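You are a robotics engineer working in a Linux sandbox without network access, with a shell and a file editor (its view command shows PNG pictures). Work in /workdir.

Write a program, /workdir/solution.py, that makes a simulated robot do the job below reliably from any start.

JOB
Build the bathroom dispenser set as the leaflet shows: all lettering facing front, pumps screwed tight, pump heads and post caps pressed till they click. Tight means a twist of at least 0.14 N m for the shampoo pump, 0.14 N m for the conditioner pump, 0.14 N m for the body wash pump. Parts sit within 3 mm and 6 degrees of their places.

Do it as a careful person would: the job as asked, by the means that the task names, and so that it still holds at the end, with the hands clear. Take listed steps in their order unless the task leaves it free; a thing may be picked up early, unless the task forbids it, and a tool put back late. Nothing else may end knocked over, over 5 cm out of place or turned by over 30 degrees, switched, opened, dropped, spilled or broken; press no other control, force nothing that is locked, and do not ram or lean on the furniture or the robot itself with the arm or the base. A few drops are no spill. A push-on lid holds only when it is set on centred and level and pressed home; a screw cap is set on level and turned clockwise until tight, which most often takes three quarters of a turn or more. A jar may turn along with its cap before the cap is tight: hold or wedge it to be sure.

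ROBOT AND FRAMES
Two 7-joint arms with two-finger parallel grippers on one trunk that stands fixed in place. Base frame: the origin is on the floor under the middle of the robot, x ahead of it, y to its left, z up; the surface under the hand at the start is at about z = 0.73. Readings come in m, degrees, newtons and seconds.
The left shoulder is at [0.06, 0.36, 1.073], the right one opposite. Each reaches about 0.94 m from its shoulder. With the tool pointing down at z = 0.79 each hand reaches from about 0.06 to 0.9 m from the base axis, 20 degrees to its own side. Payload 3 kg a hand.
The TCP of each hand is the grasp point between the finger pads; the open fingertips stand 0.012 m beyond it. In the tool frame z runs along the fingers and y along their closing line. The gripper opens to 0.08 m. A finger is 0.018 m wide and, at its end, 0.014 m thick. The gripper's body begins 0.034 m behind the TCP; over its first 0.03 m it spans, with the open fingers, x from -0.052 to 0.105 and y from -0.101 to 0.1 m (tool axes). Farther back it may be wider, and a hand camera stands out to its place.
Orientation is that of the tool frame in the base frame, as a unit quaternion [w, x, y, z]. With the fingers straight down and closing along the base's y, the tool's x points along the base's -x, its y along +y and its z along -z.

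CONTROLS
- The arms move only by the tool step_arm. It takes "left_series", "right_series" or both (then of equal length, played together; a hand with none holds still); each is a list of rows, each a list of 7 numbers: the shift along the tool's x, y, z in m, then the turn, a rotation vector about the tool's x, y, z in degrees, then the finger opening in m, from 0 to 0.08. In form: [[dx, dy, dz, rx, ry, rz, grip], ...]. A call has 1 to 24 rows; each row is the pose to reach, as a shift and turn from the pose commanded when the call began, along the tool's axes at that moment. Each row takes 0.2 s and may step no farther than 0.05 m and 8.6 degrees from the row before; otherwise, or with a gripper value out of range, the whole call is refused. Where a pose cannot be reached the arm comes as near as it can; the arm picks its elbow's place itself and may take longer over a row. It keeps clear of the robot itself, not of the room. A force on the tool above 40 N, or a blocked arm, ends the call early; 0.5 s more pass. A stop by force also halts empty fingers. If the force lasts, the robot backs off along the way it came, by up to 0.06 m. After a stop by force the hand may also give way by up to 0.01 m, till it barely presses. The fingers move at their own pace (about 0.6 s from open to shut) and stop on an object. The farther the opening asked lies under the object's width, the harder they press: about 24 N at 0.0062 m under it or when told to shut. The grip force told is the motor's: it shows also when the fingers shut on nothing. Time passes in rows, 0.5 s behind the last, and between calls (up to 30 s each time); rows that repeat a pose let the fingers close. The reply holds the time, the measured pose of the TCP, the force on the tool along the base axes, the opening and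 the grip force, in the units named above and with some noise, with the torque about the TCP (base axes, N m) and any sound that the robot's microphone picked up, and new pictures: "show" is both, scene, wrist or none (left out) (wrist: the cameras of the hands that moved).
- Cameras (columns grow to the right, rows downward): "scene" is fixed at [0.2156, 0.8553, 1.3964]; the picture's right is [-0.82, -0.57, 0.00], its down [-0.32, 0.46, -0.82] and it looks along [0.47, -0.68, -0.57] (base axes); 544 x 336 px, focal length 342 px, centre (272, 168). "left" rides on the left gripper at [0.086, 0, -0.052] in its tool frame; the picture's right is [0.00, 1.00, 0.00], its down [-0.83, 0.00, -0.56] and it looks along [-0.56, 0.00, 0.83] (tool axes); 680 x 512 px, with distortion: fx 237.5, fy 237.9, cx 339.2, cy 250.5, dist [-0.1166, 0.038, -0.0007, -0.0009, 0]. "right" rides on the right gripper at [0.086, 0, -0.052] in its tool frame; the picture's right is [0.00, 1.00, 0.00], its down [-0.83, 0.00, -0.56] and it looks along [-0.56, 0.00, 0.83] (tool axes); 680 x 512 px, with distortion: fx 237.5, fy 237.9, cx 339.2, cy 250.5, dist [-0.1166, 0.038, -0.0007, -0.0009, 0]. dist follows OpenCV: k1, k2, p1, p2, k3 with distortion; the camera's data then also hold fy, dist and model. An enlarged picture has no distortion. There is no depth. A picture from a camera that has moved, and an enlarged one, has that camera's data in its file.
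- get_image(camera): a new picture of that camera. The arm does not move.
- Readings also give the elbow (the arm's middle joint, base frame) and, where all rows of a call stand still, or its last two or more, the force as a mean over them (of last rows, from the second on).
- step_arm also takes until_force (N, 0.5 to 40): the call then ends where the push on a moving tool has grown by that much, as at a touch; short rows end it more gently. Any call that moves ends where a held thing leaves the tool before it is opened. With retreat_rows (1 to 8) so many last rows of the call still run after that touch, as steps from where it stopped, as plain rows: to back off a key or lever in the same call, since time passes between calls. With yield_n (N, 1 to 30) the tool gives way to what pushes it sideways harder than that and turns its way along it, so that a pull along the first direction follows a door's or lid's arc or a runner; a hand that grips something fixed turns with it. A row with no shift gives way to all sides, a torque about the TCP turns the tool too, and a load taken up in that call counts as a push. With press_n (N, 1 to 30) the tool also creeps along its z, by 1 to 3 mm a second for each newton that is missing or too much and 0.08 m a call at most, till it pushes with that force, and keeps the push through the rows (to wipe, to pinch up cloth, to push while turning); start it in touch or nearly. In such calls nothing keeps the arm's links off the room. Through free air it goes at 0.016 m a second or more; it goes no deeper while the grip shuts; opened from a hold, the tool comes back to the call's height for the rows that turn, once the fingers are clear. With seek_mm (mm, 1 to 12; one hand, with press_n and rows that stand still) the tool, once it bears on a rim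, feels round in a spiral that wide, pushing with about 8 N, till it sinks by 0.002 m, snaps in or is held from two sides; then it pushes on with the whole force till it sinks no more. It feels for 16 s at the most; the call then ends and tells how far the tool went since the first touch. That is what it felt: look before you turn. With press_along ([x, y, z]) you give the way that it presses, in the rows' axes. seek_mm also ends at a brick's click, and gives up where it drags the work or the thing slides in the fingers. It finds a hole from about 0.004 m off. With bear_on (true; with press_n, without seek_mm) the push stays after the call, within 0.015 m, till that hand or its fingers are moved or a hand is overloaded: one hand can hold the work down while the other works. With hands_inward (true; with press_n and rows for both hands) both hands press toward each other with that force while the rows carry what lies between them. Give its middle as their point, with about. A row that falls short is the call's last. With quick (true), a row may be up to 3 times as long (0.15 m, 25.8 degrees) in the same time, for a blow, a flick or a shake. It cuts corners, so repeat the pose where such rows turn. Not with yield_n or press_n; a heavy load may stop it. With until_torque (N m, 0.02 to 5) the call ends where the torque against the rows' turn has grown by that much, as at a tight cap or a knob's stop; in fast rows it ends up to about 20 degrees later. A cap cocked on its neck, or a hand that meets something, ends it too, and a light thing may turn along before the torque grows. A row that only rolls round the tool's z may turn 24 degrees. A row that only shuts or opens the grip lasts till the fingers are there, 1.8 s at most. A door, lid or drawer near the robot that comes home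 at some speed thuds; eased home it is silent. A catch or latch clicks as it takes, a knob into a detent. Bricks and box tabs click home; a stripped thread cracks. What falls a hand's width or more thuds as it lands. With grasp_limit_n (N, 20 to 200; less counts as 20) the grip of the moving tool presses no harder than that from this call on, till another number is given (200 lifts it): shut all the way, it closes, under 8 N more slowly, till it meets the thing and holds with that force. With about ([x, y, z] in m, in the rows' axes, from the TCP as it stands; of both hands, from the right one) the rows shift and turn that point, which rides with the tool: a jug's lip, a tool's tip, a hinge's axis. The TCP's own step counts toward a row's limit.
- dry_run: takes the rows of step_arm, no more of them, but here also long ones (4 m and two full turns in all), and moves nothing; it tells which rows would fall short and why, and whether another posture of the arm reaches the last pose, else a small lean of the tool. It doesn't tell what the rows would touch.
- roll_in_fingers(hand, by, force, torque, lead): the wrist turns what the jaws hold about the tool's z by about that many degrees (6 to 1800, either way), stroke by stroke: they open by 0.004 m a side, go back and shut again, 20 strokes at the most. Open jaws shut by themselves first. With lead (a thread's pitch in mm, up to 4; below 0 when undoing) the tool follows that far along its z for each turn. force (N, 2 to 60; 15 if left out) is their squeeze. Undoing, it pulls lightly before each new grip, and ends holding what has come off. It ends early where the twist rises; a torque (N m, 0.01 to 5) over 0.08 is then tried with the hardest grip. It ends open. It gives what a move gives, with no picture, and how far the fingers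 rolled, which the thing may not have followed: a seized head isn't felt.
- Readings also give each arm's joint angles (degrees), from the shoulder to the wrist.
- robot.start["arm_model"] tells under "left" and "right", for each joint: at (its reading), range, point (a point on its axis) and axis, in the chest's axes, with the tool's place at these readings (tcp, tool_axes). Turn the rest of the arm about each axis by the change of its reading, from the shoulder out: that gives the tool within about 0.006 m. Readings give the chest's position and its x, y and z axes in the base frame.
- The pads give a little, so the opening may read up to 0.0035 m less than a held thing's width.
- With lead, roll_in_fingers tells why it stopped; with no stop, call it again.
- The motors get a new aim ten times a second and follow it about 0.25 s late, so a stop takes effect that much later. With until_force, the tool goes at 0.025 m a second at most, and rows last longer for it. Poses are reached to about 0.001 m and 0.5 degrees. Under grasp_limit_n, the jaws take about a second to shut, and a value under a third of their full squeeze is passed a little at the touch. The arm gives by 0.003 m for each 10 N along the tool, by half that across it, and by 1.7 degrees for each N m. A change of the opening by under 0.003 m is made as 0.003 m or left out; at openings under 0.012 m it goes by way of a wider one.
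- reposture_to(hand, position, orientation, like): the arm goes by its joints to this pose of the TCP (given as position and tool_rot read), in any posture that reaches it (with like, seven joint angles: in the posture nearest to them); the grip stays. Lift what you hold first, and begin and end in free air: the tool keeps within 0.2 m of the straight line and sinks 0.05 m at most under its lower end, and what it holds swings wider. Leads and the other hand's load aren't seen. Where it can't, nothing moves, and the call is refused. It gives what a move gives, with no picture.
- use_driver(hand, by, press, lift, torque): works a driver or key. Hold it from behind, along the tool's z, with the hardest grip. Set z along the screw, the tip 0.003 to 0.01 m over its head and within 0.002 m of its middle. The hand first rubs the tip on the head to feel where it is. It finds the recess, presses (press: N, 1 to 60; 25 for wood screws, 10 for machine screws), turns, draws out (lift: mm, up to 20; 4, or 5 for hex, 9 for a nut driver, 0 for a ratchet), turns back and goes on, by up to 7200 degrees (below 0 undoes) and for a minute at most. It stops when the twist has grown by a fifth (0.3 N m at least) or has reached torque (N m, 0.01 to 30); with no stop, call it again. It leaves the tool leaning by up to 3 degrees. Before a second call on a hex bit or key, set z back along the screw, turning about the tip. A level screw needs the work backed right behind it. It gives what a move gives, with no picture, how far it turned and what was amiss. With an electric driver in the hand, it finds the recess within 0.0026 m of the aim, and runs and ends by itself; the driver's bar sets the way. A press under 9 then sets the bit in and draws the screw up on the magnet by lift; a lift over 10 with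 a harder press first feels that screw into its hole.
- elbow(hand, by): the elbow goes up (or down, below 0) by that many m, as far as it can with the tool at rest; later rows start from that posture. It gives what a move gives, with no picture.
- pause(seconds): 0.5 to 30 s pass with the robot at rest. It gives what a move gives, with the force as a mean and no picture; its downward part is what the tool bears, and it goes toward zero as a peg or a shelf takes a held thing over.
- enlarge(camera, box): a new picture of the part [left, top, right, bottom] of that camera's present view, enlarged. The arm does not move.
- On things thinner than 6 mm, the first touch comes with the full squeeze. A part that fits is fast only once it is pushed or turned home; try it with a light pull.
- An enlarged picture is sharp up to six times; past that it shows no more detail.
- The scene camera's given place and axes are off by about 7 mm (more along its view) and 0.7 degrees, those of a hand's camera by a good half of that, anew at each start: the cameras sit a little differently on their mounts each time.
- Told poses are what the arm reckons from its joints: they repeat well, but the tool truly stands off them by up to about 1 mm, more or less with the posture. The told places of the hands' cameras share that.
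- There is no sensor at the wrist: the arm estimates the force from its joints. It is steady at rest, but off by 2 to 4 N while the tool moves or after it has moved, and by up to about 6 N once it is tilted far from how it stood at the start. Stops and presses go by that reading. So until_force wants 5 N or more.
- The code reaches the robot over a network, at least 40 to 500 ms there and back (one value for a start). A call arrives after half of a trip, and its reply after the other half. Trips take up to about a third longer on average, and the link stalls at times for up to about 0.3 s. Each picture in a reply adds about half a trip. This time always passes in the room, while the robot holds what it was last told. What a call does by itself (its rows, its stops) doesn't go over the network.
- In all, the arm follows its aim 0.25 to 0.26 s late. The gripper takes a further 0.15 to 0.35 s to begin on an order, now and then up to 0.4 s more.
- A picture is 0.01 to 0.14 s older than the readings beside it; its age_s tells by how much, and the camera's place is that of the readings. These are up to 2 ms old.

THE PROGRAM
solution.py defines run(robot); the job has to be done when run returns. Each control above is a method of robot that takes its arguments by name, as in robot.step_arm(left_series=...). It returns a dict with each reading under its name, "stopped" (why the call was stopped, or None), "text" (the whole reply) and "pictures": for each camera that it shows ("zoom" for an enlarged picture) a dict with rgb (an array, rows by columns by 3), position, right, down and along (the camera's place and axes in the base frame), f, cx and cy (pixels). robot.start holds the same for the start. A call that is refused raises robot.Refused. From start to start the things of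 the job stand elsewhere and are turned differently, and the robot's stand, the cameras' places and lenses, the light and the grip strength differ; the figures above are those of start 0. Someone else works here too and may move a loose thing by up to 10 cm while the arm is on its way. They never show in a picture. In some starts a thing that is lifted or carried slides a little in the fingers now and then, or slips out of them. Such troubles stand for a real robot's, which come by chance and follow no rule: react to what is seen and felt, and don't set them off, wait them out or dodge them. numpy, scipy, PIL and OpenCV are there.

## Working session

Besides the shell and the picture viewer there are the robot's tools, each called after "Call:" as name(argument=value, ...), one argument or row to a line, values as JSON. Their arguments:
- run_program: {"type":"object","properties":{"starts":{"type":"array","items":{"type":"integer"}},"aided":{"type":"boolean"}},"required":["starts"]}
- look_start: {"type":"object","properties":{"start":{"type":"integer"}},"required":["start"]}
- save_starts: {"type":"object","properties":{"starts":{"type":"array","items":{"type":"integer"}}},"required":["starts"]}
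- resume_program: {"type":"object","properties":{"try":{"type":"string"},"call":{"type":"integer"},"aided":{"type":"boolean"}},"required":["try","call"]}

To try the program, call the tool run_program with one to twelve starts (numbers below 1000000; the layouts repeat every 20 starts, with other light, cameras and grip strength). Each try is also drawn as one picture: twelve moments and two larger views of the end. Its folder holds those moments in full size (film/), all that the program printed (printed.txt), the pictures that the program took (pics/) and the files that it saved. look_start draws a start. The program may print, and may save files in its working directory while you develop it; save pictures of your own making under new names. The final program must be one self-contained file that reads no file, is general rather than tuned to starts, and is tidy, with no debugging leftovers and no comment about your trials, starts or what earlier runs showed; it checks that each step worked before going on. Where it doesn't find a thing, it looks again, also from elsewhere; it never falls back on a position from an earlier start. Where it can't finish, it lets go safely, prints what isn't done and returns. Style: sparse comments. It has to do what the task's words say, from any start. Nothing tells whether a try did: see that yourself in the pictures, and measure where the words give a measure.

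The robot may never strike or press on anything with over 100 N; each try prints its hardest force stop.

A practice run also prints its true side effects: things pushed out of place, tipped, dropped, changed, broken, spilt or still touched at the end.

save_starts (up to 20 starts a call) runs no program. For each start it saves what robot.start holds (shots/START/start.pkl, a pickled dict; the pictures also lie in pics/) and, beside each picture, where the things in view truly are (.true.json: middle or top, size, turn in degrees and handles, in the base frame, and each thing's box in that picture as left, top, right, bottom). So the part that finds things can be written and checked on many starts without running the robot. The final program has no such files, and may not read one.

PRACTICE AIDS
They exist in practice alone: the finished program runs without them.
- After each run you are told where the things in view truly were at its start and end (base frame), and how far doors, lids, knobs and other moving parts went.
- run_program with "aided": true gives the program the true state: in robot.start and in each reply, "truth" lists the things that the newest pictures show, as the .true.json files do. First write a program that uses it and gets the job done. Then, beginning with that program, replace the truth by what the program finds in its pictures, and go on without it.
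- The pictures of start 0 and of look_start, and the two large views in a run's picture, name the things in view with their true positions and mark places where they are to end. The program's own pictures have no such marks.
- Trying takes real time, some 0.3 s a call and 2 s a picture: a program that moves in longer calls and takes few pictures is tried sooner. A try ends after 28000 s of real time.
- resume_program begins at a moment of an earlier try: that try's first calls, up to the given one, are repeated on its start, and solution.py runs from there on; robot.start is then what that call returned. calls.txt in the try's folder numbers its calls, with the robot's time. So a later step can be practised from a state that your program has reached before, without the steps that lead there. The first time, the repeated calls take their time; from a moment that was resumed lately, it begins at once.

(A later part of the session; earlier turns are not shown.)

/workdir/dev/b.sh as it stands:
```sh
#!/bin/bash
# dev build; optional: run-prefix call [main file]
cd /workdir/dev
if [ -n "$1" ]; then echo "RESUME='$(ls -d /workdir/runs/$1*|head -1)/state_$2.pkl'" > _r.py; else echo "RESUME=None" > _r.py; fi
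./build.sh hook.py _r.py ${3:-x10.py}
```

Call:
run_program(
  starts=[69,70,72,73],
  aided=true,
)

```text
start 69: the program ran to its end; ended at 1967 s after 778 calls; force stops 0; side effects: none; picture: runs/049_start69/film.png
truly, at the start (base frame, m): dispenser stand middle [0.496, 0.065, 0.794], turned -116.0 degrees; shampoo bottle middle [0.744, 0.248, 0.791], turned 21.0 degrees; shampoo name plate middle [0.405, 0.328, 0.748], turned -85.0 degrees; conditioner bottle middle [0.604, 0.265, 0.791], turned 5.0 degrees; conditioner name plate middle [0.411, 0.246, 0.748], turned -85.0 degrees; body wash bottle middle [0.663, 0.494, 0.791], turned 56.0 degrees; body wash name plate middle [0.398, 0.41, 0.748], turned -85.0 degrees; lock bar middle [0.521, 0.36, 0.746], turned -82.0 degrees; shampoo pump middle [0.571, -0.188, 0.806], turned -86.0 degrees; shampoo pump head middle [0.503, -0.327, 0.74], turned -4.0 degrees; conditioner pump middle [0.575, -0.246, 0.806], turned -86.0 degrees; conditioner pump head middle [0.417, -0.164, 0.74], turned 12.0 degrees; body wash pump middle [0.579, -0.304, 0.806], turned -86.0 degrees; body wash pump head middle [0.425, -0.102, 0.74], turned -81.0 degrees; post cap middle [0.474, -0.168, 0.739], turned 32.0 degrees; post cap middle [0.386, -0.254, 0.739], turned -109.0 degrees
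truly, at the end (base frame, m): dispenser stand middle [0.496, 0.065, 0.794], turned -116.0 degrees; shampoo bottle middle [0.538, 0.114, 0.803], turned -114.0 degrees; shampoo name plate middle [0.486, 0.139, 0.756], turned -116.0 degrees; conditioner bottle middle [0.511, 0.059, 0.803], turned -114.0 degrees; conditioner name plate middle [0.458, 0.083, 0.756], turned -116.0 degrees; body wash bottle middle [0.484, 0.003, 0.803], turned -115.0 degrees; body wash name plate middle [0.432, 0.027, 0.756], turned -115.0 degrees; lock bar middle [0.512, 0.059, 0.843], turned -116.0 degrees; shampoo pump middle [0.538, 0.114, 0.828], turned -51.0 degrees; shampoo pump head middle [0.527, 0.12, 0.888], turned -117.0 degrees; conditioner pump middle [0.511, 0.059, 0.828], turned -71.0 degrees; conditioner pump head middle [0.5, 0.064, 0.889], turned -116.0 degrees; body wash pump middle [0.484, 0.003, 0.828], turned -53.0 degrees; body wash pump head middle [0.473, 0.008, 0.889], turned -115.0 degrees; post cap middle [0.465, -0.037, 0.857], turned -162.0 degrees; post cap middle [0.556, 0.154, 0.857], turned -91.0 degrees
#0 MOVED FAULTS {'body wash name plate': 0.3095115708909393, 'shampoo name plate': 0.46129486753218835, 'conditioner bottle': 0.9650721558860816}
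#88 MOVED INJECT conditioner bottle 38 44 (450.4 95.7 777.4 y-115.7 t0.0)
#90 Trouble: the conditioner bottle slipped out of the fingers.
#121 Trouble: the right arm fell short by 64 mm and 0 degrees.
#151 Trouble: the right arm fell short by 74 mm and 1 degrees.
#556 MOVED INJECT shampoo name plate 4 13 (461.6 322.7 779.6 y-85.5 t0.1)
#558 Trouble: the shampoo name plate slipped out of the fingers.
#645 MOVED INJECT body wash name plate 2 13 (452.3 418.4 769.4 y-85.2 t0.0)
#647 Trouble: the body wash name plate slipped out of the fingers.
#776 NOT PLACED []

start 70: the program ran to its end; ended at 2772 s after 1226 calls; force stops 0; side effects: dispensers shampoo head on the floor; picture: runs/049_start70/film.png
truly, at the start (base frame, m): dispenser stand middle [0.694, -0.049, 0.794], turned 49.0 degrees; shampoo bottle middle [0.728, 0.135, 0.791], turned 118.0 degrees; shampoo name plate middle [0.499, 0.288, 0.748], turned -94.0 degrees; conditioner bottle middle [0.809, 0.246, 0.791], turned 71.0 degrees; conditioner name plate middle [0.493, 0.206, 0.748], turned -94.0 degrees; body wash bottle middle [0.854, 0.354, 0.791], turned -53.0 degrees; body wash name plate middle [0.504, 0.37, 0.748], turned -94.0 degrees; lock bar middle [0.596, 0.279, 0.746], turned -98.0 degrees; shampoo pump middle [0.731, -0.302, 0.806], turned -98.0 degrees; shampoo pump head middle [0.593, -0.422, 0.74], turned -55.0 degrees; conditioner pump middle [0.723, -0.359, 0.806], turned -98.0 degrees; conditioner pump head middle [0.491, -0.234, 0.74], turned -88.0 degrees; body wash pump middle [0.715, -0.416, 0.806], turned -98.0 degrees; body wash pump head middle [0.512, -0.365, 0.74], turned -93.0 degrees; post cap middle [0.57, -0.28, 0.739], turned 82.0 degrees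; post cap middle [0.627, -0.241, 0.739], turned -136.0 degrees
truly, at the end (base frame, m): dispenser stand middle [0.541, -0.02, 0.794], turned -90.0 degrees; shampoo bottle middle [0.557, 0.042, 0.803], turned -89.0 degrees; shampoo name plate middle [0.5, 0.042, 0.756], turned -90.0 degrees; conditioner bottle middle [0.557, -0.02, 0.803], turned -89.0 degrees; conditioner name plate middle [0.5, -0.019, 0.756], turned -90.0 degrees; body wash bottle middle [0.557, -0.082, 0.803], turned -89.0 degrees; body wash name plate middle [0.5, -0.082, 0.756], turned -90.0 degrees; lock bar middle [0.558, -0.02, 0.843], turned 90.0 degrees; shampoo pump middle [0.557, 0.042, 0.828], turned -127.0 degrees; shampoo pump head middle [0.479, -0.497, 0.01], turned -165.0 degrees; conditioner pump middle [0.557, -0.02, 0.827], turned -112.0 degrees; conditioner pump head middle [0.545, -0.02, 0.889], turned -91.0 degrees; body wash pump middle [0.557, -0.082, 0.828], turned -127.0 degrees; body wash pump head middle [0.545, -0.082, 0.889], turned -89.0 degrees; post cap middle [0.557, 0.086, 0.857], turned 81.0 degrees; post cap middle [0.557, -0.126, 0.857], turned -120.0 degrees
#0 MOVED FAULTS {'conditioner name plate': 0.6841025067401467, 'shampoo name plate': 0.2857228133881437, 'body wash bottle': 0.3691778323908048}
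#124 MOVED INJECT body wash bottle 11 35 (784.4 220.6 777.6 y-64.6 t0.2)
#126 MOVED t283 body wash bottle by 12 [0.816, 0.434, 0.76] y-71.0 -> [0.819, 0.424, 0.754] y109.0 tilt 90
#126 Trouble: the body wash bottle slipped out of the fingers.
#420 Trouble: the shampoo pump head slipped out of the fingers.
#421 MOVED t995 shampoo pump head by 809 [0.495, -0.179, 0.754] y8.0 -> [0.479, -0.497, 0.01] y-165.0 tilt 180
#503 Trouble: the shampoo pump head was not found.
#585 Trouble: the shampoo pump head was not found.
#666 Trouble: the shampoo pump head was not found.
#752 Trouble: the shampoo pump head was not found.
#752 GAVE UP shampoo pump head the shampoo pump head was not found
#880 MOVED INJECT shampoo name plate 5 24 (471.5 286.9 837.0 y-93.6 t0.1)
#882 Trouble: the shampoo name plate slipped out of the fingers.
#1038 MOVED INJECT conditioner name plate 12 23 (462.4 70.3 834.0 y-91.5 t0.1)
#1040 Trouble: the conditioner name plate slipped out of the fingers.
#1225 NOT PLACED ['shampoo pump head']

start 72: the program ran to its end; ended at 2198 s after 897 calls; force stops 0; side effects: none; picture: runs/049_start72/film.png
truly, at the start (base frame, m): dispenser stand middle [0.585, 0.122, 0.794], turned -127.0 degrees; shampoo bottle middle [0.789, 0.414, 0.791], turned 56.0 degrees; shampoo name plate middle [0.494, 0.398, 0.748], turned -84.0 degrees; conditioner bottle middle [0.775, 0.242, 0.791], turned 2.0 degrees; conditioner name plate middle [0.503, 0.316, 0.748], turned -84.0 degrees; body wash bottle middle [0.777, 0.117, 0.791], turned -14.0 degrees; body wash name plate middle [0.486, 0.479, 0.748], turned -84.0 degrees; lock bar middle [0.636, 0.435, 0.746], turned -61.0 degrees; shampoo pump middle [0.697, -0.13, 0.806], turned -60.0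 degrees; shampoo pump head middle [0.546, -0.273, 0.74], turned -123.0 degrees; conditioner pump middle [0.726, -0.18, 0.806], turned -60.0 degrees; conditioner pump head middle [0.56, -0.09, 0.74], turned -9.0 degrees; body wash pump middle [0.755, -0.231, 0.806], turned -60.0 degrees; body wash pump head middle [0.525, -0.205, 0.74], turned -82.0 degrees; post cap middle [0.529, -0.147, 0.739], turned -61.0 degrees; post cap middle [0.614, -0.086, 0.739], turned 72.0 degrees
truly, at the end (base frame, m): dispenser stand middle [0.585, 0.122, 0.794], turned -127.0 degrees; shampoo bottle middle [0.635, 0.162, 0.803], turned -126.0 degrees; shampoo name plate middle [0.589, 0.197, 0.756], turned -127.0 degrees; conditioner bottle middle [0.598, 0.112, 0.803], turned -126.0 degrees; conditioner name plate middle [0.552, 0.147, 0.756], turned -127.0 degrees; body wash bottle middle [0.561, 0.063, 0.803], turned -126.0 degrees; body wash name plate middle [0.516, 0.097, 0.756], turned -127.0 degrees; lock bar middle [0.598, 0.112, 0.843], turned 53.0 degrees; shampoo pump middle [0.635, 0.162, 0.828], turned 18.0 degrees; shampoo pump head middle [0.626, 0.169, 0.889], turned -127.0 degrees; conditioner pump middle [0.598, 0.112, 0.828], turned -43.0 degrees; conditioner pump head middle [0.588, 0.12, 0.889], turned -129.0 degrees; body wash pump middle [0.561, 0.063, 0.828], turned -23.0 degrees; body wash pump head middle [0.551, 0.07, 0.889], turned -127.0 degrees; post cap middle [0.662, 0.197, 0.857], turned -73.0 degrees; post cap middle [0.534, 0.028, 0.857], turned 93.0 degrees
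#0 MOVED FAULTS {'shampoo name plate': 0.2071446898885474, 'body wash name plate': 0.8472226884061963, 'body wash bottle': 0.9966110058602291}
#109 MOVED INJECT body wash bottle 21 26 (616.1 20.7 777.5 y-127.1 t0.0)
#111 Trouble: the body wash bottle slipped out of the fingers.
#220 MOVED t480 post cap by 76 [0.614, -0.086, 0.739] y72.0 -> [0.58, -0.154, 0.739] y83.0 tilt 0
#222 Trouble: the right post cap is not where it was.
#504 MOVED INJECT shampoo name plate 5 30 (590.2 352.4 761.7 y-83.8 t0.1)
#506 Trouble: the shampoo name plate slipped out of the fingers.
#539 Trouble: no way was found to stand the shampoo name plate up.
#656 MOVED INJECT body wash name plate 27 37 (493.6 159.7 762.0 y-127.0 t0.0)
#658 Trouble: the body wash name plate slipped out of the fingers.
#694 Trouble: no clear way for the right arm.
#837 Trouble: the left arm fell short by 52 mm and 1 degrees.
#841 Trouble: the left arm fell short by 25 mm and 1 degrees.
#896 NOT PLACED []

start 73: the program ran to its end; ended at 2159 s after 834 calls; force stops 0; side effects: none; picture: runs/049_start73/film.png
truly, at the start (base frame, m): dispenser stand middle [0.63, -0.087, 0.794], turned -3.0 degrees; shampoo bottle middle [0.755, 0.398, 0.791], turned 138.0 degrees; shampoo name plate middle [0.457, 0.29, 0.748], turned -91.0 degrees; conditioner bottle middle [0.561, 0.094, 0.791], turned 154.0 degrees; conditioner name plate middle [0.456, 0.208, 0.748], turned -91.0 degrees; body wash bottle middle [0.672, 0.234, 0.791], turned 176.0 degrees; body wash name plate middle [0.459, 0.372, 0.748], turned -91.0 degrees; lock bar middle [0.575, 0.306, 0.746], turned -105.0 degrees; shampoo pump middle [0.695, -0.218, 0.806], turned -99.0 degrees; shampoo pump head middle [0.488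, -0.347, 0.74], turned -36.0 degrees; conditioner pump middle [0.685, -0.276, 0.806], turned -99.0 degrees; conditioner pump head middle [0.45, -0.181, 0.74], turned -66.0 degrees; body wash pump middle [0.676, -0.333, 0.806], turned -99.0 degrees; body wash pump head middle [0.488, -0.264, 0.74], turned -99.0 degrees; post cap middle [0.592, -0.187, 0.739], turned 11.0 degrees; post cap middle [0.598, -0.24, 0.739], turned -71.0 degrees
truly, at the end (base frame, m): dispenser stand middle [0.539, -0.001, 0.794], turned -90.0 degrees; shampoo bottle middle [0.556, 0.062, 0.803], turned -89.0 degrees; shampoo name plate middle [0.498, 0.061, 0.756], turned -90.0 degrees; conditioner bottle middle [0.556, -0.001, 0.803], turned -90.0 degrees; conditioner name plate middle [0.498, 0.0, 0.756], turned -90.0 degrees; body wash bottle middle [0.556, -0.063, 0.803], turned -89.0 degrees; body wash name plate middle [0.499, -0.062, 0.756], turned -90.0 degrees; lock bar middle [0.556, 0.0, 0.843], turned 90.0 degrees; shampoo pump middle [0.556, 0.062, 0.828], turned -66.0 degrees; shampoo pump head middle [0.544, 0.062, 0.889], turned -91.0 degrees; conditioner pump middle [0.556, -0.001, 0.827], turned -110.0 degrees; conditioner pump head middle [0.544, -0.001, 0.889], turned -89.0 degrees; body wash pump middle [0.556, -0.063, 0.827], turned -69.0 degrees; body wash pump head middle [0.544, -0.062, 0.889], turned -91.0 degrees; post cap middle [0.556, -0.107, 0.857], turned 43.0 degrees; post cap middle [0.555, 0.105, 0.857], turned -58.0 degrees
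#0 MOVED FAULTS {'body wash name plate': 0.36210635722558515, 'shampoo name plate': 0.2461153405905958, 'conditioner bottle': 0.4211395771058567}
#117 MOVED INJECT conditioner bottle 19 51 (494.4 130.5 777.5 y0.4 t0.1)
#119 Trouble: the conditioner bottle slipped out of the fingers.
#502 MOVED INJECT shampoo name plate 7 36 (484.2 235.9 1053.5 y-90.6 t0.2)
#504 Trouble: the shampoo name plate slipped out of the fingers.
#591 MOVED INJECT body wash name plate 16 49 (483.4 168.4 1053.1 y-90.4 t0.0)
#593 Trouble: the body wash name plate slipped out of the fingers.
#633 Trouble: the body wash name plate is not where it was.
#691 Trouble: the body wash name plate is not where it was.
#834 NOT PLACED []
```

```bash
cd /workdir/runs/049_start70; grep -n "" log.txt | sed -n '/before shampoo pump head/,/not found/p' | cut -c1-260 | head -50; sed -n '412,424p' calls.txt | cut -c1-300
```

```text
307:== state 413 before shampoo pump head
308:  #413 v76 t972 c104 pick shampoo pump head (602.2 -416.2 729.8 y-53.0 t0.0) right 0.000 (0.0 0.0 17.0 y-90.0 t180.0) -2 
309:  #415 v76 t982 c104 felt   1.1 left [-0.6 -1.9  1.6] 
310:  #416 v77 t982 c105 sight shampoo pump head (602.8 -416.3 729.8 y-54.4 t0.0) 0.746  | err 0.2 -1.2 0.0 y0.6 truetilt 0
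311:  #417 v77 t986 c105 felt   1.3 left [-1.9 -1.8  1.3] 
312:  #418 v77 t987 c105 gripped   22.600 37.600 
313:      #420 step_arm {} stopped: stopped in row 18 (right hand): the held thing left the tool {'heard': 'thud'}
314:Trouble: the shampoo pump head slipped out of the fingers.
315:MOVED t995 shampoo pump head by 809 [0.495, -0.179, 0.754] y8.0 -> [0.479, -0.497, 0.01] y-165.0 tilt 180
316:      #421 step_arm {} stopped: None {'heard': 'thud, thud'}
317:  #422 v77 t998 c106 felt   0.5 left [-0.6 -2.6  0.1] 
318:      #424 reposture_to {} stopped: None {}
319:      #432 reposture_to {} stopped: None {}
320:      #437 reposture_to {} stopped: None {}
321:  #447 v87 t1041 c109 found stand (541.5 -20.6 730.7 y-90.2 t0.0) 0.838  | err 0.5 -0.6 0.2 y-0.2 truetilt 0
322:== state 447 stock
323:  #447 v87 t1041 c110 cand pump rack (722.1 -360.5 729.8 y82.0 t0.0) 0.979 0.831 0.000 
324:  #447 v87 t1041 c112 cand plate rack (498.8 287.5 729.8 y86.2 t0.0) 0.661 0.930 0.000 
325:  #447 v87 t1041 c112 cand shampoo pump head (553.8 45.5 878.2 y-91.3 t0.0) 0.500 0.251 -1.000 
326:  #447 v87 t1041 c112 cand shampoo pump head (561.2 45.0 884.7 y-93.5 t0.0) 0.500 0.292 -1.000 
327:  #447 v87 t1041 c114 cand conditioner pump head (502.5 -234.5 729.8 y-88.5 t0.0) 0.852 0.864 0.000 
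328:  #447 v87 t1041 c115 cand body wash pump head (524.1 -367.1 729.8 y-92.4 t0.0) 0.684 0.593 0.000 
329:  #447 v87 t1041 c116 cand body wash pump head (494.3 -364.4 729.8 y114.8 t0.0) 0.378 0.316 0.000 
330:      #449 reposture_to {} stopped: None {}
331:  #470 v97 t1087 c119 found stand (541.5 -20.5 730.7 y-90.2 t0.0) 0.825  | err 0.5 -0.5 0.2 y-0.2 truetilt 0
332:== state 470 stock
333:  #470 v97 t1087 c121 cand pump rack (722.2 -360.5 729.8 y82.0 t0.0) 0.982 0.822 0.000 
334:  #470 v97 t1087 c123 cand plate rack (498.9 287.6 729.8 y86.2 t0.0) 0.589 0.911 0.000 
335:  #470 v97 t1087 c123 cand shampoo pump head (554.6 39.4 878.2 y-91.2 t0.0) 0.500 0.221 -1.000 
336:  #470 v97 t1087 c123 cand shampoo pump head (551.8 40.5 884.7 y-91.6 t0.0) 0.500 0.233 -1.000 
337:  #470 v97 t1087 c126 cand conditioner pump head (502.4 -234.4 729.8 y-88.8 t0.0) 0.882 0.900 0.000 
338:  #470 v97 t1087 c127 cand body wash pump head (524.8 -365.8 729.8 y-90.2 t0.0) 0.836 0.576 0.000 
339:  #492 v107 t1131 c130 found stand (541.4 -20.5 730.7 y-90.3 t0.0) 0.841  | err 0.4 -0.5 0.2 y-0.3 truetilt 0
340:== state 492 stock
341:  #492 v107 t1131 c131 cand pump rack (722.3 -360.1 729.8 y81.9 t0.0) 0.975 0.828 0.000 
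342:  #492 v107 t1131 c133 cand plate rack (498.6 287.8 729.8 y86.2 t0.0) 0.649 0.917 0.000 
343:  #492 v107 t1131 c133 cand shampoo pump head (554.3 39.8 878.2 y-92.6 t0.0) 0.500 0.237 -1.000 
344:  #492 v107 t1131 c133 cand shampoo pump head (556.7 44.4 884.7 y-88.3 t0.0) 0.500 0.231 -1.000 
345:  #492 v107 t1131 c135 cand conditioner pump head (502.5 -234.2 729.8 y-88.1 t0.0) 0.877 0.925 0.000 
346:  #492 v107 t1131 c136 cand body wash pump head (524.7 -366.0 729.8 y-89.8 t0.0) 0.818 0.491 0.000 
347:== state 492 before shampoo pump head
348:  #496 v107 t1150 c137 felt   0.7 left [-2.1 -1.6  0.3] 
349:  #499 v108 t1156 c137 felt   0.5 left [-1.9 -1.7 -0.3] 
350:  #502 v109 t1161 c138 felt   0.6 left [-0.4 -2.5  0.8] 
351:== state 503 stock
352:  #503 v110 t1161 c138 cand shampoo pump head  0.500 -1.000 -1.000 
353:  #503 v110 t1161 c138 cand shampoo pump head  0.500 -1.000 -1.000 
354:Trouble: the shampoo pump head was not found.
384:== state 574 before shampoo pump head
385:  #578 v140 t1318 c171 felt   0.6 left [-1.  -1.6  0.8] 
412 971.8 s step_arm
413 971.8 s enlarge
414 976.0 s step_arm
415 981.6 s step_arm
416 981.6 s enlarge
417 985.7 s step_arm
418 987.3 s step_arm
419 988.6 s step_arm
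420 993.4 s step_arm
421 995.2 s step_arm
422 998.5 s step_arm
423 1003.0 s step_arm
424 1004.8 s reposture_to
```

```bash
cd /workdir/runs/049_start69; grep -n "" log.txt | sed -n '/INJECT conditioner bottle/,/before body wash bottle/p' | grep -v cand | cut -c1-300 | head -60
```

```text
71:MOVED INJECT conditioner bottle 38 44 (450.4 95.7 777.4 y-115.7 t0.0)
72:Trouble: the conditioner bottle slipped out of the fingers.
73:  #92 v26 t228 c34 felt   0.4 left [-0.2 -0.3  0.5] 
74:      #102 reposture_to {} stopped: None {}
75:      #107 reposture_to {} stopped: None {}
76:  #117 v36 t273 c36 found stand (496.6 65.7 730.4 y-115.6 t0.0) 0.822  | err 0.6 0.7 -0.1 y0.4 truetilt 0
77:== state 117 stock
84:  #117 v36 t273 c43 found conditioner bottle (443.6 131.7 753.5 y8.9 t90.5)  | err 0.7 0.1 -1.0 y38.9 truetilt 90
93:  #117 v36 t273 c51 face conditioner bottle (443.6 131.7 753.5 y60.6 t90.5) 0.013 935.134 
94:== state 117 before conditioner bottle
95:  #117 v36 t273 c58 pick conditioner bottle (443.6 131.7 753.5 y-119.4 t90.5) right 1.610 (0.0 10.0 74.0 y90.0 t135.0) 34 
96:      #119 reposture_to {} stopped: None {}
97:      #121 step_arm {} stopped: None {'right hand out of reach, approached as far as the arm can': 'row 20 (row 20: the arm would meet the other arm; short by 0.036 m and 0.0 degrees)'}
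98:Trouble: the right arm fell short by 64 mm and 0 degrees.
99:      #122 step_arm {'until_force': 15} stopped: None {'right hand out of reach, approached as far as the arm can': 'row 1 (row 1: the arm would meet the other arm; short by 0.01 m and 0.0 degrees)'}
100:      #133 reposture_to {} stopped: None {}
101:      #138 reposture_to {} stopped: None {}
102:  #148 v46 t360 c60 found stand (496.6 65.9 730.4 y-115.7 t0.0) 0.838  | err 0.6 0.9 -0.1 y0.3 truetilt 0
103:== state 148 stock
109:  #148 v46 t360 c69 found conditioner bottle (443.1 132.1 753.8 y70.7 t89.8)  | err 0.4 0.7 0.0 y10.7 truetilt 90
120:  #148 v46 t360 c79 face conditioner bottle (443.1 132.1 753.8 y-109.3 t89.8) 0.012 349.660 
121:  #148 v46 t360 c79 face conditioner bottle (443.1 132.1 753.8 y60.3 t89.8) 0.015 724.832 
122:  #148 v46 t360 c79 face conditioner bottle (443.1 132.1 753.8 y70.7 t89.8) 0.015 392.414 
123:== state 148 before conditioner bottle
124:  #148 v46 t360 c85 pick conditioner bottle (443.1 132.1 753.8 y-119.7 t89.8) right 2.153 (0.0 0.0 112.0 y90.0 t150.0) 27 
125:      #151 step_arm {} stopped: None {'right hand out of reach, approached as far as the arm can': 'row 17 (row 17: the arm would meet the other arm; short by 0.004 m and 1.0 degrees)'}
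126:Trouble: the right arm fell short by 74 mm and 1 degrees.
127:      #152 step_arm {'until_force': 15} stopped: None {'right hand out of reach, approached as far as the arm can': 'row 1 (row 1: the arm would meet the other arm; short by 0.011 m and 0.0 degrees)'}
128:      #163 reposture_to {} stopped: None {}
129:      #168 reposture_to {} stopped: None {}
130:  #178 v56 t449 c88 found stand (496.7 65.8 730.4 y-115.6 t0.0) 0.828  | err 0.7 0.8 -0.1 y0.4 truetilt 0
131:== state 178 stock
138:  #178 v56 t449 c96 found conditioner bottle (443.0 131.7 753.4 y137.9 t89.7)  | err 0.2 0.2 -0.2 y-12.1 truetilt 90
149:  #178 v56 t449 c105 face conditioner bottle (443.0 131.7 753.4 y-42.1 t89.7) 0.009 430.700 
150:  #178 v56 t449 c105 face conditioner bottle (443.0 131.7 753.4 y137.9 t89.7) 0.016 491.744 
151:  #178 v56 t449 c105 face conditioner bottle (443.0 131.7 753.4 y60.4 t89.7) 0.016 972.909 
152:== state 178 before conditioner bottle
153:  #178 v56 t449 c112 pick conditioner bottle (443.0 131.7 753.4 y-119.6 t89.7) right 1.996 (0.0 2.0 110.0 y-90.0 t125.0) -147 
154:  #182 v56 t493 c112 felt   0.2 left [-0.8 -2.6  0.9] 
155:  #183 v57 t493 c113 sight conditioner bottle (442.2 132.1 753.4 y-119.7 t89.7) 0.898  | err -0.5 0.8 -0.2 y0.3 truetilt 90
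156:  #184 v57 t497 c113 felt   0.4 left [-0.4 -3.   1.5] 
157:  #185 v57 t499 c113 gripped   23.000 28.400 
158:  #191 v58 t518 c115 holdfits   0.69/0.0/0.1 0.68/0.0/0.1 0.69/0.0/0.1 0.67/0.1/0.1 0.69/1.0/0.2 0.67/0.1/0.1 
159:  #191 v58 t518 c115 sight conditioner bottle (599.1 -29.9 759.8 y-0.1 t0.1) 0.689 hold (-0.4 0.1 -0.1 y0.1 t0.0)  | err -0.9 -0.1 1.6 y-0.1 truetilt 0
160:  #192 v58 t523 c116 felt   0.6 left [-5.4 -4.1  1. ] 
161:  #196 v59 t528 c116 sight conditioner bottle (600.3 -29.2 730.4 y-0.2 t0.0) 0.889  | err -0.7 0.8 1.2 y-0.2 truetilt 0
162:  #196 v59 t528 c116 pick conditioner bottle (600.3 -29.2 730.4 y-0.2 t0.0) left 0.000 (0.0 0.0 110.0 y180.0 t180.0) 81 
163:      #198 reposture_to {} stopped: None {}
164:      #201 reposture_to {} stopped: None {}
165:  #204 v60 t557 c117 sight conditioner bottle (600.8 -29.5 730.1 y0.2 t0.0) 0.720  | err -0.2 0.5 0.9 y0.2 truetilt 0
166:  #205 v60 t561 c117 felt   0.6 left [-0.3 -0.4  1.9] 
167:  #206 v60 t563 c117 gripped   23.400 28.100 
168:  #210 v61 t572 c120 holdfits   0.85/0.0/-0.2 0.85/0.0/-0.2 0.79/0.0/-2.1 0.86/0.1/-0.0 0.84/0.1/-0.0 0.86/0.1/-0.0 
169:  #210 v61 t572 c120 sight conditioner bottle (573.9 28.6 778.2 y-115.5 t0.1) 0.858 hold (0.2 0.2 0.2 y-0.0 t0.1)  | err 0.0 0.7 1.1 y0.5 truetilt 0
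170:  #211 v62 t572 c120 sight stand (496.4 65.7 730.2 y-115.6 t0.0) 0.747  | err 0.4 0.7 -0.3 y0.4 truetilt 0
171:  #213 v62 t583 c120 felt   0.7 left [ 0.2 -1.5  1.5] 
172:  #214 v62 t585 c120 felt   0.5 left [-0.4 -1.4  2.1] 
173:  #215 v62 t586 c120 bears   [ 0.3 -0.2  0.3] [-0.7 -1.3  2.1] 0 
174:  #216 v62 t588 c120 bears   [ 0.3 -0.3  0.5] [-0.8 -0.6  1.6] 0 
175:  #217 v62 t589 c120 bears   [ 0.4 -0.2  0.4] [-0.6 -1.1  2. ] 0 
```

```bash
cd /workdir/runs/049_start72; grep -n "" log.txt | sed -n '/INJECT shampoo name plate/,$p' | grep -v "cand \|bears\|felt\|holdfits\|face " | cut -c1-240 | head -100
```

```text
371:MOVED INJECT shampoo name plate 5 30 (590.2 352.4 761.7 y-83.8 t0.1)
372:Trouble: the shampoo name plate slipped out of the fingers.
374:      #510 reposture_to {} stopped: None {}
375:      #522 reposture_to {} stopped: None {}
376:  #532 v115 t1202 c112 found stand (585.3 121.5 730.4 y-126.9 t0.0) 0.781  | err 0.3 -0.5 -0.1 y0.1 truetilt 0
377:== state 532 stock
385:  #532 v115 t1202 c126 found shampoo name plate (483.1 466.9 749.9 y-83.5 t6.8)  | err -77.5 97.5 31.8 y-6.5 truetilt 90
386:== state 532 before shampoo name plate
387:== state 539 stock
393:  #539 v118 t1233 c138 found shampoo name plate (488.3 468.2 734.3 y-84.9 t10.3)  | err -73.2 99.3 16.1 y-7.9 truetilt 90
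395:Trouble: no way was found to stand the shampoo name plate up.
397:      #558 reposture_to {} stopped: None {}
398:  #563 v128 t1286 c142 found stand (585.1 121.6 730.4 y-126.7 t0.0) 0.768  | err 0.1 -0.4 -0.1 y0.3 truetilt 0
399:== state 563 stock
410:      #565 reposture_to {} stopped: None {}
411:  #586 v138 t1354 c179 found stand (585.1 121.7 730.4 y-127.0 t0.0) 0.801  | err 0.1 -0.3 -0.1 y-0.0 truetilt 0
412:== state 586 stock
420:  #586 v138 t1354 c191 found shampoo name plate (545.7 365.3 732.0 y-76.4 t90.0)  | err 0.3 -0.4 0.0 y0.6 truetilt 90
422:== state 586 before shampoo name plate
426:== state 597 stock
431:  #597 v141 t1401 c197 found shampoo name plate (545.6 365.4 732.0 y-76.6 t90.0)  | err 0.2 -0.3 0.0 y0.4 truetilt 90
433:  #597 v141 t1401 c203 pick shampoo name plate (545.6 365.4 732.0 y-76.6 t90.0) left 0.547 (-0.0 -13.4 25.6 y-90.0 t137.0) 54 
435:  #602 v142 t1431 c204 sight shampoo name plate (545.7 365.8 731.8 y-77.1 t90.0) 0.913  | err 0.3 -0.0 -0.2 y-0.1 truetilt 90
439:  #606 v142 t1439 c204 flat   [ 0.1  0.2 -0.2] [-2.  -0.7  0.7] 
440:  #607 v142 t1441 c204 gripped   48.700 42.600 
443:  #614 v143 t1468 c209 sight shampoo name plate (500.0 -120.0 761.0 y-90.3 t0.3) 0.924 hold (0.2 0.0 -0.1 y-0.3 t0.0)  | err -0.0 0.1 0.0 y-0.3 truetilt 1
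445:  #619 v144 t1477 c209 sight shampoo name plate (500.8 -119.6 730.0 y-89.1 t0.0) 0.912  | err 0.8 -0.6 -0.0 y-0.1 truetilt 0
446:  #619 v144 t1477 c209 pick shampoo name plate (500.8 -119.6 730.0 y-89.1 t0.0) left 0.000 (-0.0 -5.3 25.8 y-90.0 t154.0) 100 
447:      #621 reposture_to {} stopped: None {}
449:  #624 v145 t1494 c210 sight shampoo name plate (500.7 -119.4 729.8 y-89.4 t0.0) 0.920  | err 0.7 -0.4 -0.2 y-0.4 truetilt 0
451:  #626 v145 t1500 c210 gripped   49.200 42.600 
454:  #631 v146 t1516 c214 sight shampoo name plate (590.1 197.0 762.7 y-127.2 t0.3) 0.857 hold (-0.5 -0.0 0.4 y0.1 t0.0)  | err 1.1 -0.1 -0.3 y-0.2 truetilt 1
455:  #632 v147 t1516 c214 sight stand (585.2 122.5 730.5 y-127.1 t0.0) 0.700  | err 0.2 0.5 0.0 y-0.1 truetilt 0
456:  #633 v148 t1516 c215 sight stand (585.4 122.4 730.5 y-127.3 t0.0) 0.654  | err 0.4 0.4 0.0 y-0.3 truetilt 0
462:  #642 v149 t1535 c216 sight stand (585.0 122.0 730.7 y-127.0 t0.0) 0.706  | err -0.0 0.0 0.2 y0.0 truetilt 0
463:  #643 v150 t1535 c217 sight stand (584.9 122.0 730.7 y-127.0 t0.0) 0.694  | err -0.1 -0.0 0.2 y-0.0 truetilt 0
464:  #644 v151 t1535 c217 overhang shampoo name plate  -0.700 [  8. -78. 227.]  | err 0.5 -0.8 0.7 y0.0 truetilt 0 
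465:== state 644 before body wash name plate
466:      #646 reposture_to {} stopped: None {}
468:  #649 v152 t1550 c218 sight body wash name plate (486.0 479.0 734.0 y-84.0 t0.0) 0.743  | err 0.0 0.0 -0.0 y-0.0 truetilt 0
470:  #649 v152 t1550 c218 pick body wash name plate (486.0 479.0 734.0 y-84.0 t0.0) left 0.400 (-0.0 -4.1 26.3 y-90.0 t160.0) 33 
472:  #652 v153 t1561 c219 sight body wash name plate (486.2 479.1 733.7 y-84.2 t0.0) 0.861  | err 0.2 0.1 -0.3 y-0.2 truetilt 0
474:  #654 v153 t1567 c219 gripped   49.200 42.800 
475:MOVED INJECT body wash name plate 27 37 (493.6 159.7 762.0 y-127.0 t0.0)
476:Trouble: the body wash name plate slipped out of the fingers.
478:      #663 reposture_to {} stopped: None {}
479:      #675 reposture_to {} stopped: None {}
480:  #685 v163 t1628 c223 found stand (585.2 121.5 730.7 y-126.9 t0.0) 0.764  | err 0.2 -0.5 0.2 y0.1 truetilt 0
481:== state 685 stock
489:  #685 v163 t1628 c233 found body wash name plate (472.7 192.4 732.0 y-118.9 t90.0)  | err -0.0 -0.3 0.0 y0.1 truetilt 90
491:== state 685 before body wash name plate
493:== state 692 stock
498:  #692 v166 t1655 c238 found body wash name plate (472.7 192.6 732.0 y-119.0 t90.0)  | err -0.0 -0.2 0.0 y0.0 truetilt 90
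500:  #692 v166 t1655 c277 pick body wash name plate (472.7 192.6 732.0 y-119.0 t90.0) right 0.980 (-0.0 -10.6 14.0 y90.0 t90.0) 54 
501:Trouble: no clear way for the right arm.
502:      #702 reposture_to {} stopped: None {}
503:      #707 reposture_to {} stopped: None {}
504:      #713 reposture_to {} stopped: None {}
505:  #718 v176 t1736 c285 found stand (585.1 121.6 730.7 y-126.9 t0.0) 0.786  | err 0.1 -0.4 0.2 y0.1 truetilt 0
506:== state 718 stock
515:  #718 v176 t1736 c302 found body wash name plate (472.5 192.5 732.0 y-119.1 t90.0)  | err -0.2 -0.3 0.0 y-0.1 truetilt 90
517:== state 718 before body wash name plate
519:== state 725 stock
524:  #725 v179 t1771 c307 found body wash name plate (472.8 192.5 732.0 y-118.9 t90.0)  | err 0.0 -0.3 0.0 y0.1 truetilt 90
526:  #725 v179 t1771 c346 pick body wash name plate (472.8 192.5 732.0 y-118.9 t90.0) left 0.980 (-0.0 -10.6 14.0 y-90.0 t90.0) 38 
528:  #729 v180 t1814 c346 sight body wash name plate (472.6 192.7 731.7 y-119.0 t90.0) 0.899  | err -0.2 -0.0 -0.3 y0.0 truetilt 90
532:  #733 v180 t1822 c346 flat   [-0.   0.1  0.2] [-2.  -2.   1.6] 
533:  #734 v180 t1824 c346 gripped   48.700 43.200 
536:  #740 v181 t1844 c352 sight body wash name plate (507.0 -107.8 761.8 y149.8 t90.0) 0.703 hold (0.0 -0.1 0.0 y0.0 t0.3)  | err -0.1 0.1 -0.2 y-0.2 truetilt 90
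538:  #745 v182 t1855 c352 sight body wash name plate (507.1 -107.9 731.7 y150.1 t90.0) 0.900  | err 0.1 -0.0 -0.3 y0.1 truetilt 90
539:  #745 v182 t1855 c357 pick body wash name plate (507.1 -107.9 731.7 y150.1 t90.0) left 0.684 (-0.0 -13.4 25.6 y-90.0 t137.0) -15 
541:  #748 v183 t1871 c358 sight body wash name plate (506.9 -108.0 731.4 y150.2 t90.0) 0.876  | err -0.1 -0.2 -0.6 y0.2 truetilt 90
545:  #752 v183 t1879 c358 flat   [-0.  -0.4  0.1] [-2.   0.3  1.8] 
546:  #753 v183 t1881 c358 gripped   48.700 43.100 
548:  #758 v184 t1893 c360 sight body wash name plate (499.9 -120.4 759.1 y-90.5 t0.1) 0.810 hold (0.2 0.0 -0.7 y-0.3 t0.0)  | err -0.0 -0.4 0.1 y-0.5 truetilt 0
550:  #763 v185 t1902 c360 sight body wash name plate (501.0 -119.7 730.1 y-89.2 t0.0) 0.934  | err 1.0 0.3 0.1 y0.8 truetilt 0
551:  #763 v185 t1902 c361 pick body wash name plate (501.0 -119.7 730.1 y-89.2 t0.0) right 0.000 (-0.0 -5.3 25.8 y-90.0 t154.0) -79 
552:      #765 reposture_to {} stopped: None {}
553:      #768 reposture_to {} stopped: None {}
555:  #772 v186 t1930 c362 sight body wash name plate (497.3 -120.6 730.0 y-89.7 t0.0) 0.802  | err -2.7 -0.6 -0.0 y0.3 truetilt 0
557:  #774 v186 t1936 c362 gripped   49.000 43.200 
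560:  #779 v187 t1948 c364 sight body wash name plate (514.8 96.4 761.4 y-126.6 t0.2) 0.816 hold (-0.2 -0.0 -0.4 y0.0 t0.0)  | err -1.2 -0.5 -0.6 y0.4 truetilt 0
561:  #780 v188 t1948 c364 sight stand (584.6 121.5 731.0 y-126.8 t0.0) 0.590  | err -0.4 -0.5 0.5 y0.2 truetilt 0
562:  #781 v189 t1948 c365 sight stand (585.7 119.7 730.5 y-126.6 t0.0) 0.699  | err 0.7 -2.3 -0.0 y0.4 truetilt 0
586:      #808 reposture_to {} stopped: None {}
587:  #810 v190 t2008 c365 sight stand (584.4 120.5 730.5 y-127.0 t0.0) 0.705  | err -0.6 -1.5 -0.0 y-0.0 truetilt 0
588:  #811 v191 t2008 c366 sight stand (584.3 120.5 730.5 y-127.0 t0.0) 0.706  | err -0.7 -1.5 -0.0 y0.0 truetilt 0
589:  #812 v192 t2008 c366 overhang body wash name plate  -0.100 [ 10. -77. 226.]  | err -0.7 -1.3 0.5 y-0.0 truetilt 0 
590:== state 812 before conditioner name plate
592:  #816 v193 t2022 c368 sight conditioner name plate (503.2 315.0 734.0 y-83.1 t0.0) 0.675  | err 0.2 -1.0 0.0 y0.9 truetilt 0
593:  #817 v194 t2022 c369 sight conditioner name plate (503.4 314.9 734.0 y-83.1 t0.0) 0.672  | err 0.4 -1.1 -0.0 y0.9 truetilt 0
595:  #817 v194 t2022 c369 pick conditioner name plate (503.2 315.0 734.0 y-83.1 t0.0) left 0.200 (-0.0 -4.7 35.4 y-90.0 t157.0) 61 
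597:  #822 v195 t2041 c370 sight conditioner name plate (503.6 316.1 733.9 y-83.9 t0.0) 0.900  | err 0.6 0.1 -0.1 y0.1 truetilt 0
599:  #824 v195 t2047 c370 gripped   48.700 43.300 
601:  #827 v196 t2052 c372 sight conditioner name plate (552.3 145.8 762.2 y-127.1 t0.1) 0.893 hold (-0.1 -0.0 0.3 y-0.1 t0.1)  | err 1.3 -0.2 0.2 y-0.1 truetilt 0
602:  #828 v197 t2052 c372 sight stand (585.3 120.8 730.5 y-126.8 t0.0) 0.608  | err 0.3 -1.2 0.0 y0.2 truetilt 0
603:  #829 v198 t2052 c372 sight stand (585.4 120.9 730.5 y-126.8 t0.0) 0.618  | err 0.4 -1.1 0.1 y0.2 truetilt 0
608:      #837 step_arm {} stopped: None {'left hand out of reach, approached as far as the arm can': 'row 4 (row 4: joint 6, 7 at its end (1 is at the shoulder); short by 0.011 m and 0.0 degrees)'}
609:Trouble: the left arm fell short by 52 mm and 1 degrees.
610:      #838 step_arm {'until_force': 15} stopped: None {'left hand out of reach, approached as far as the arm can': 'row 2 (row 2: joint 6, 7 at its end (1 is at the shoulder); short by 0.012 m and 1.0 degrees)'}
```

View /workdir/runs/049_start72/film.png

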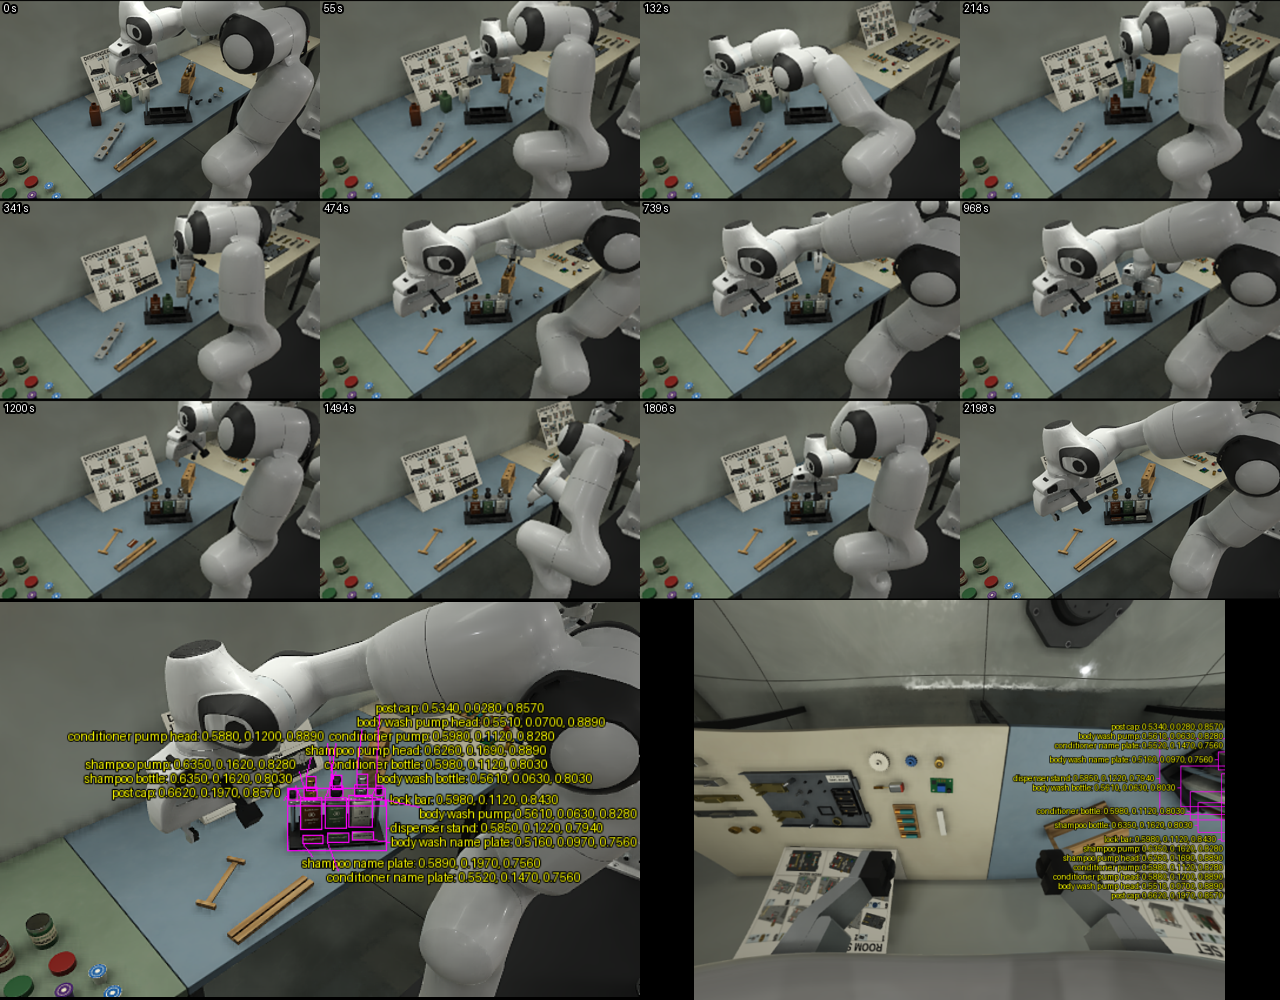

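```bash
cd /workdir/dev; ./b.sh; df -h /workdir | tail -1
```

```text
2405 ../solution.py
/dev/vda        252G  6.1G   76G   8% /
```

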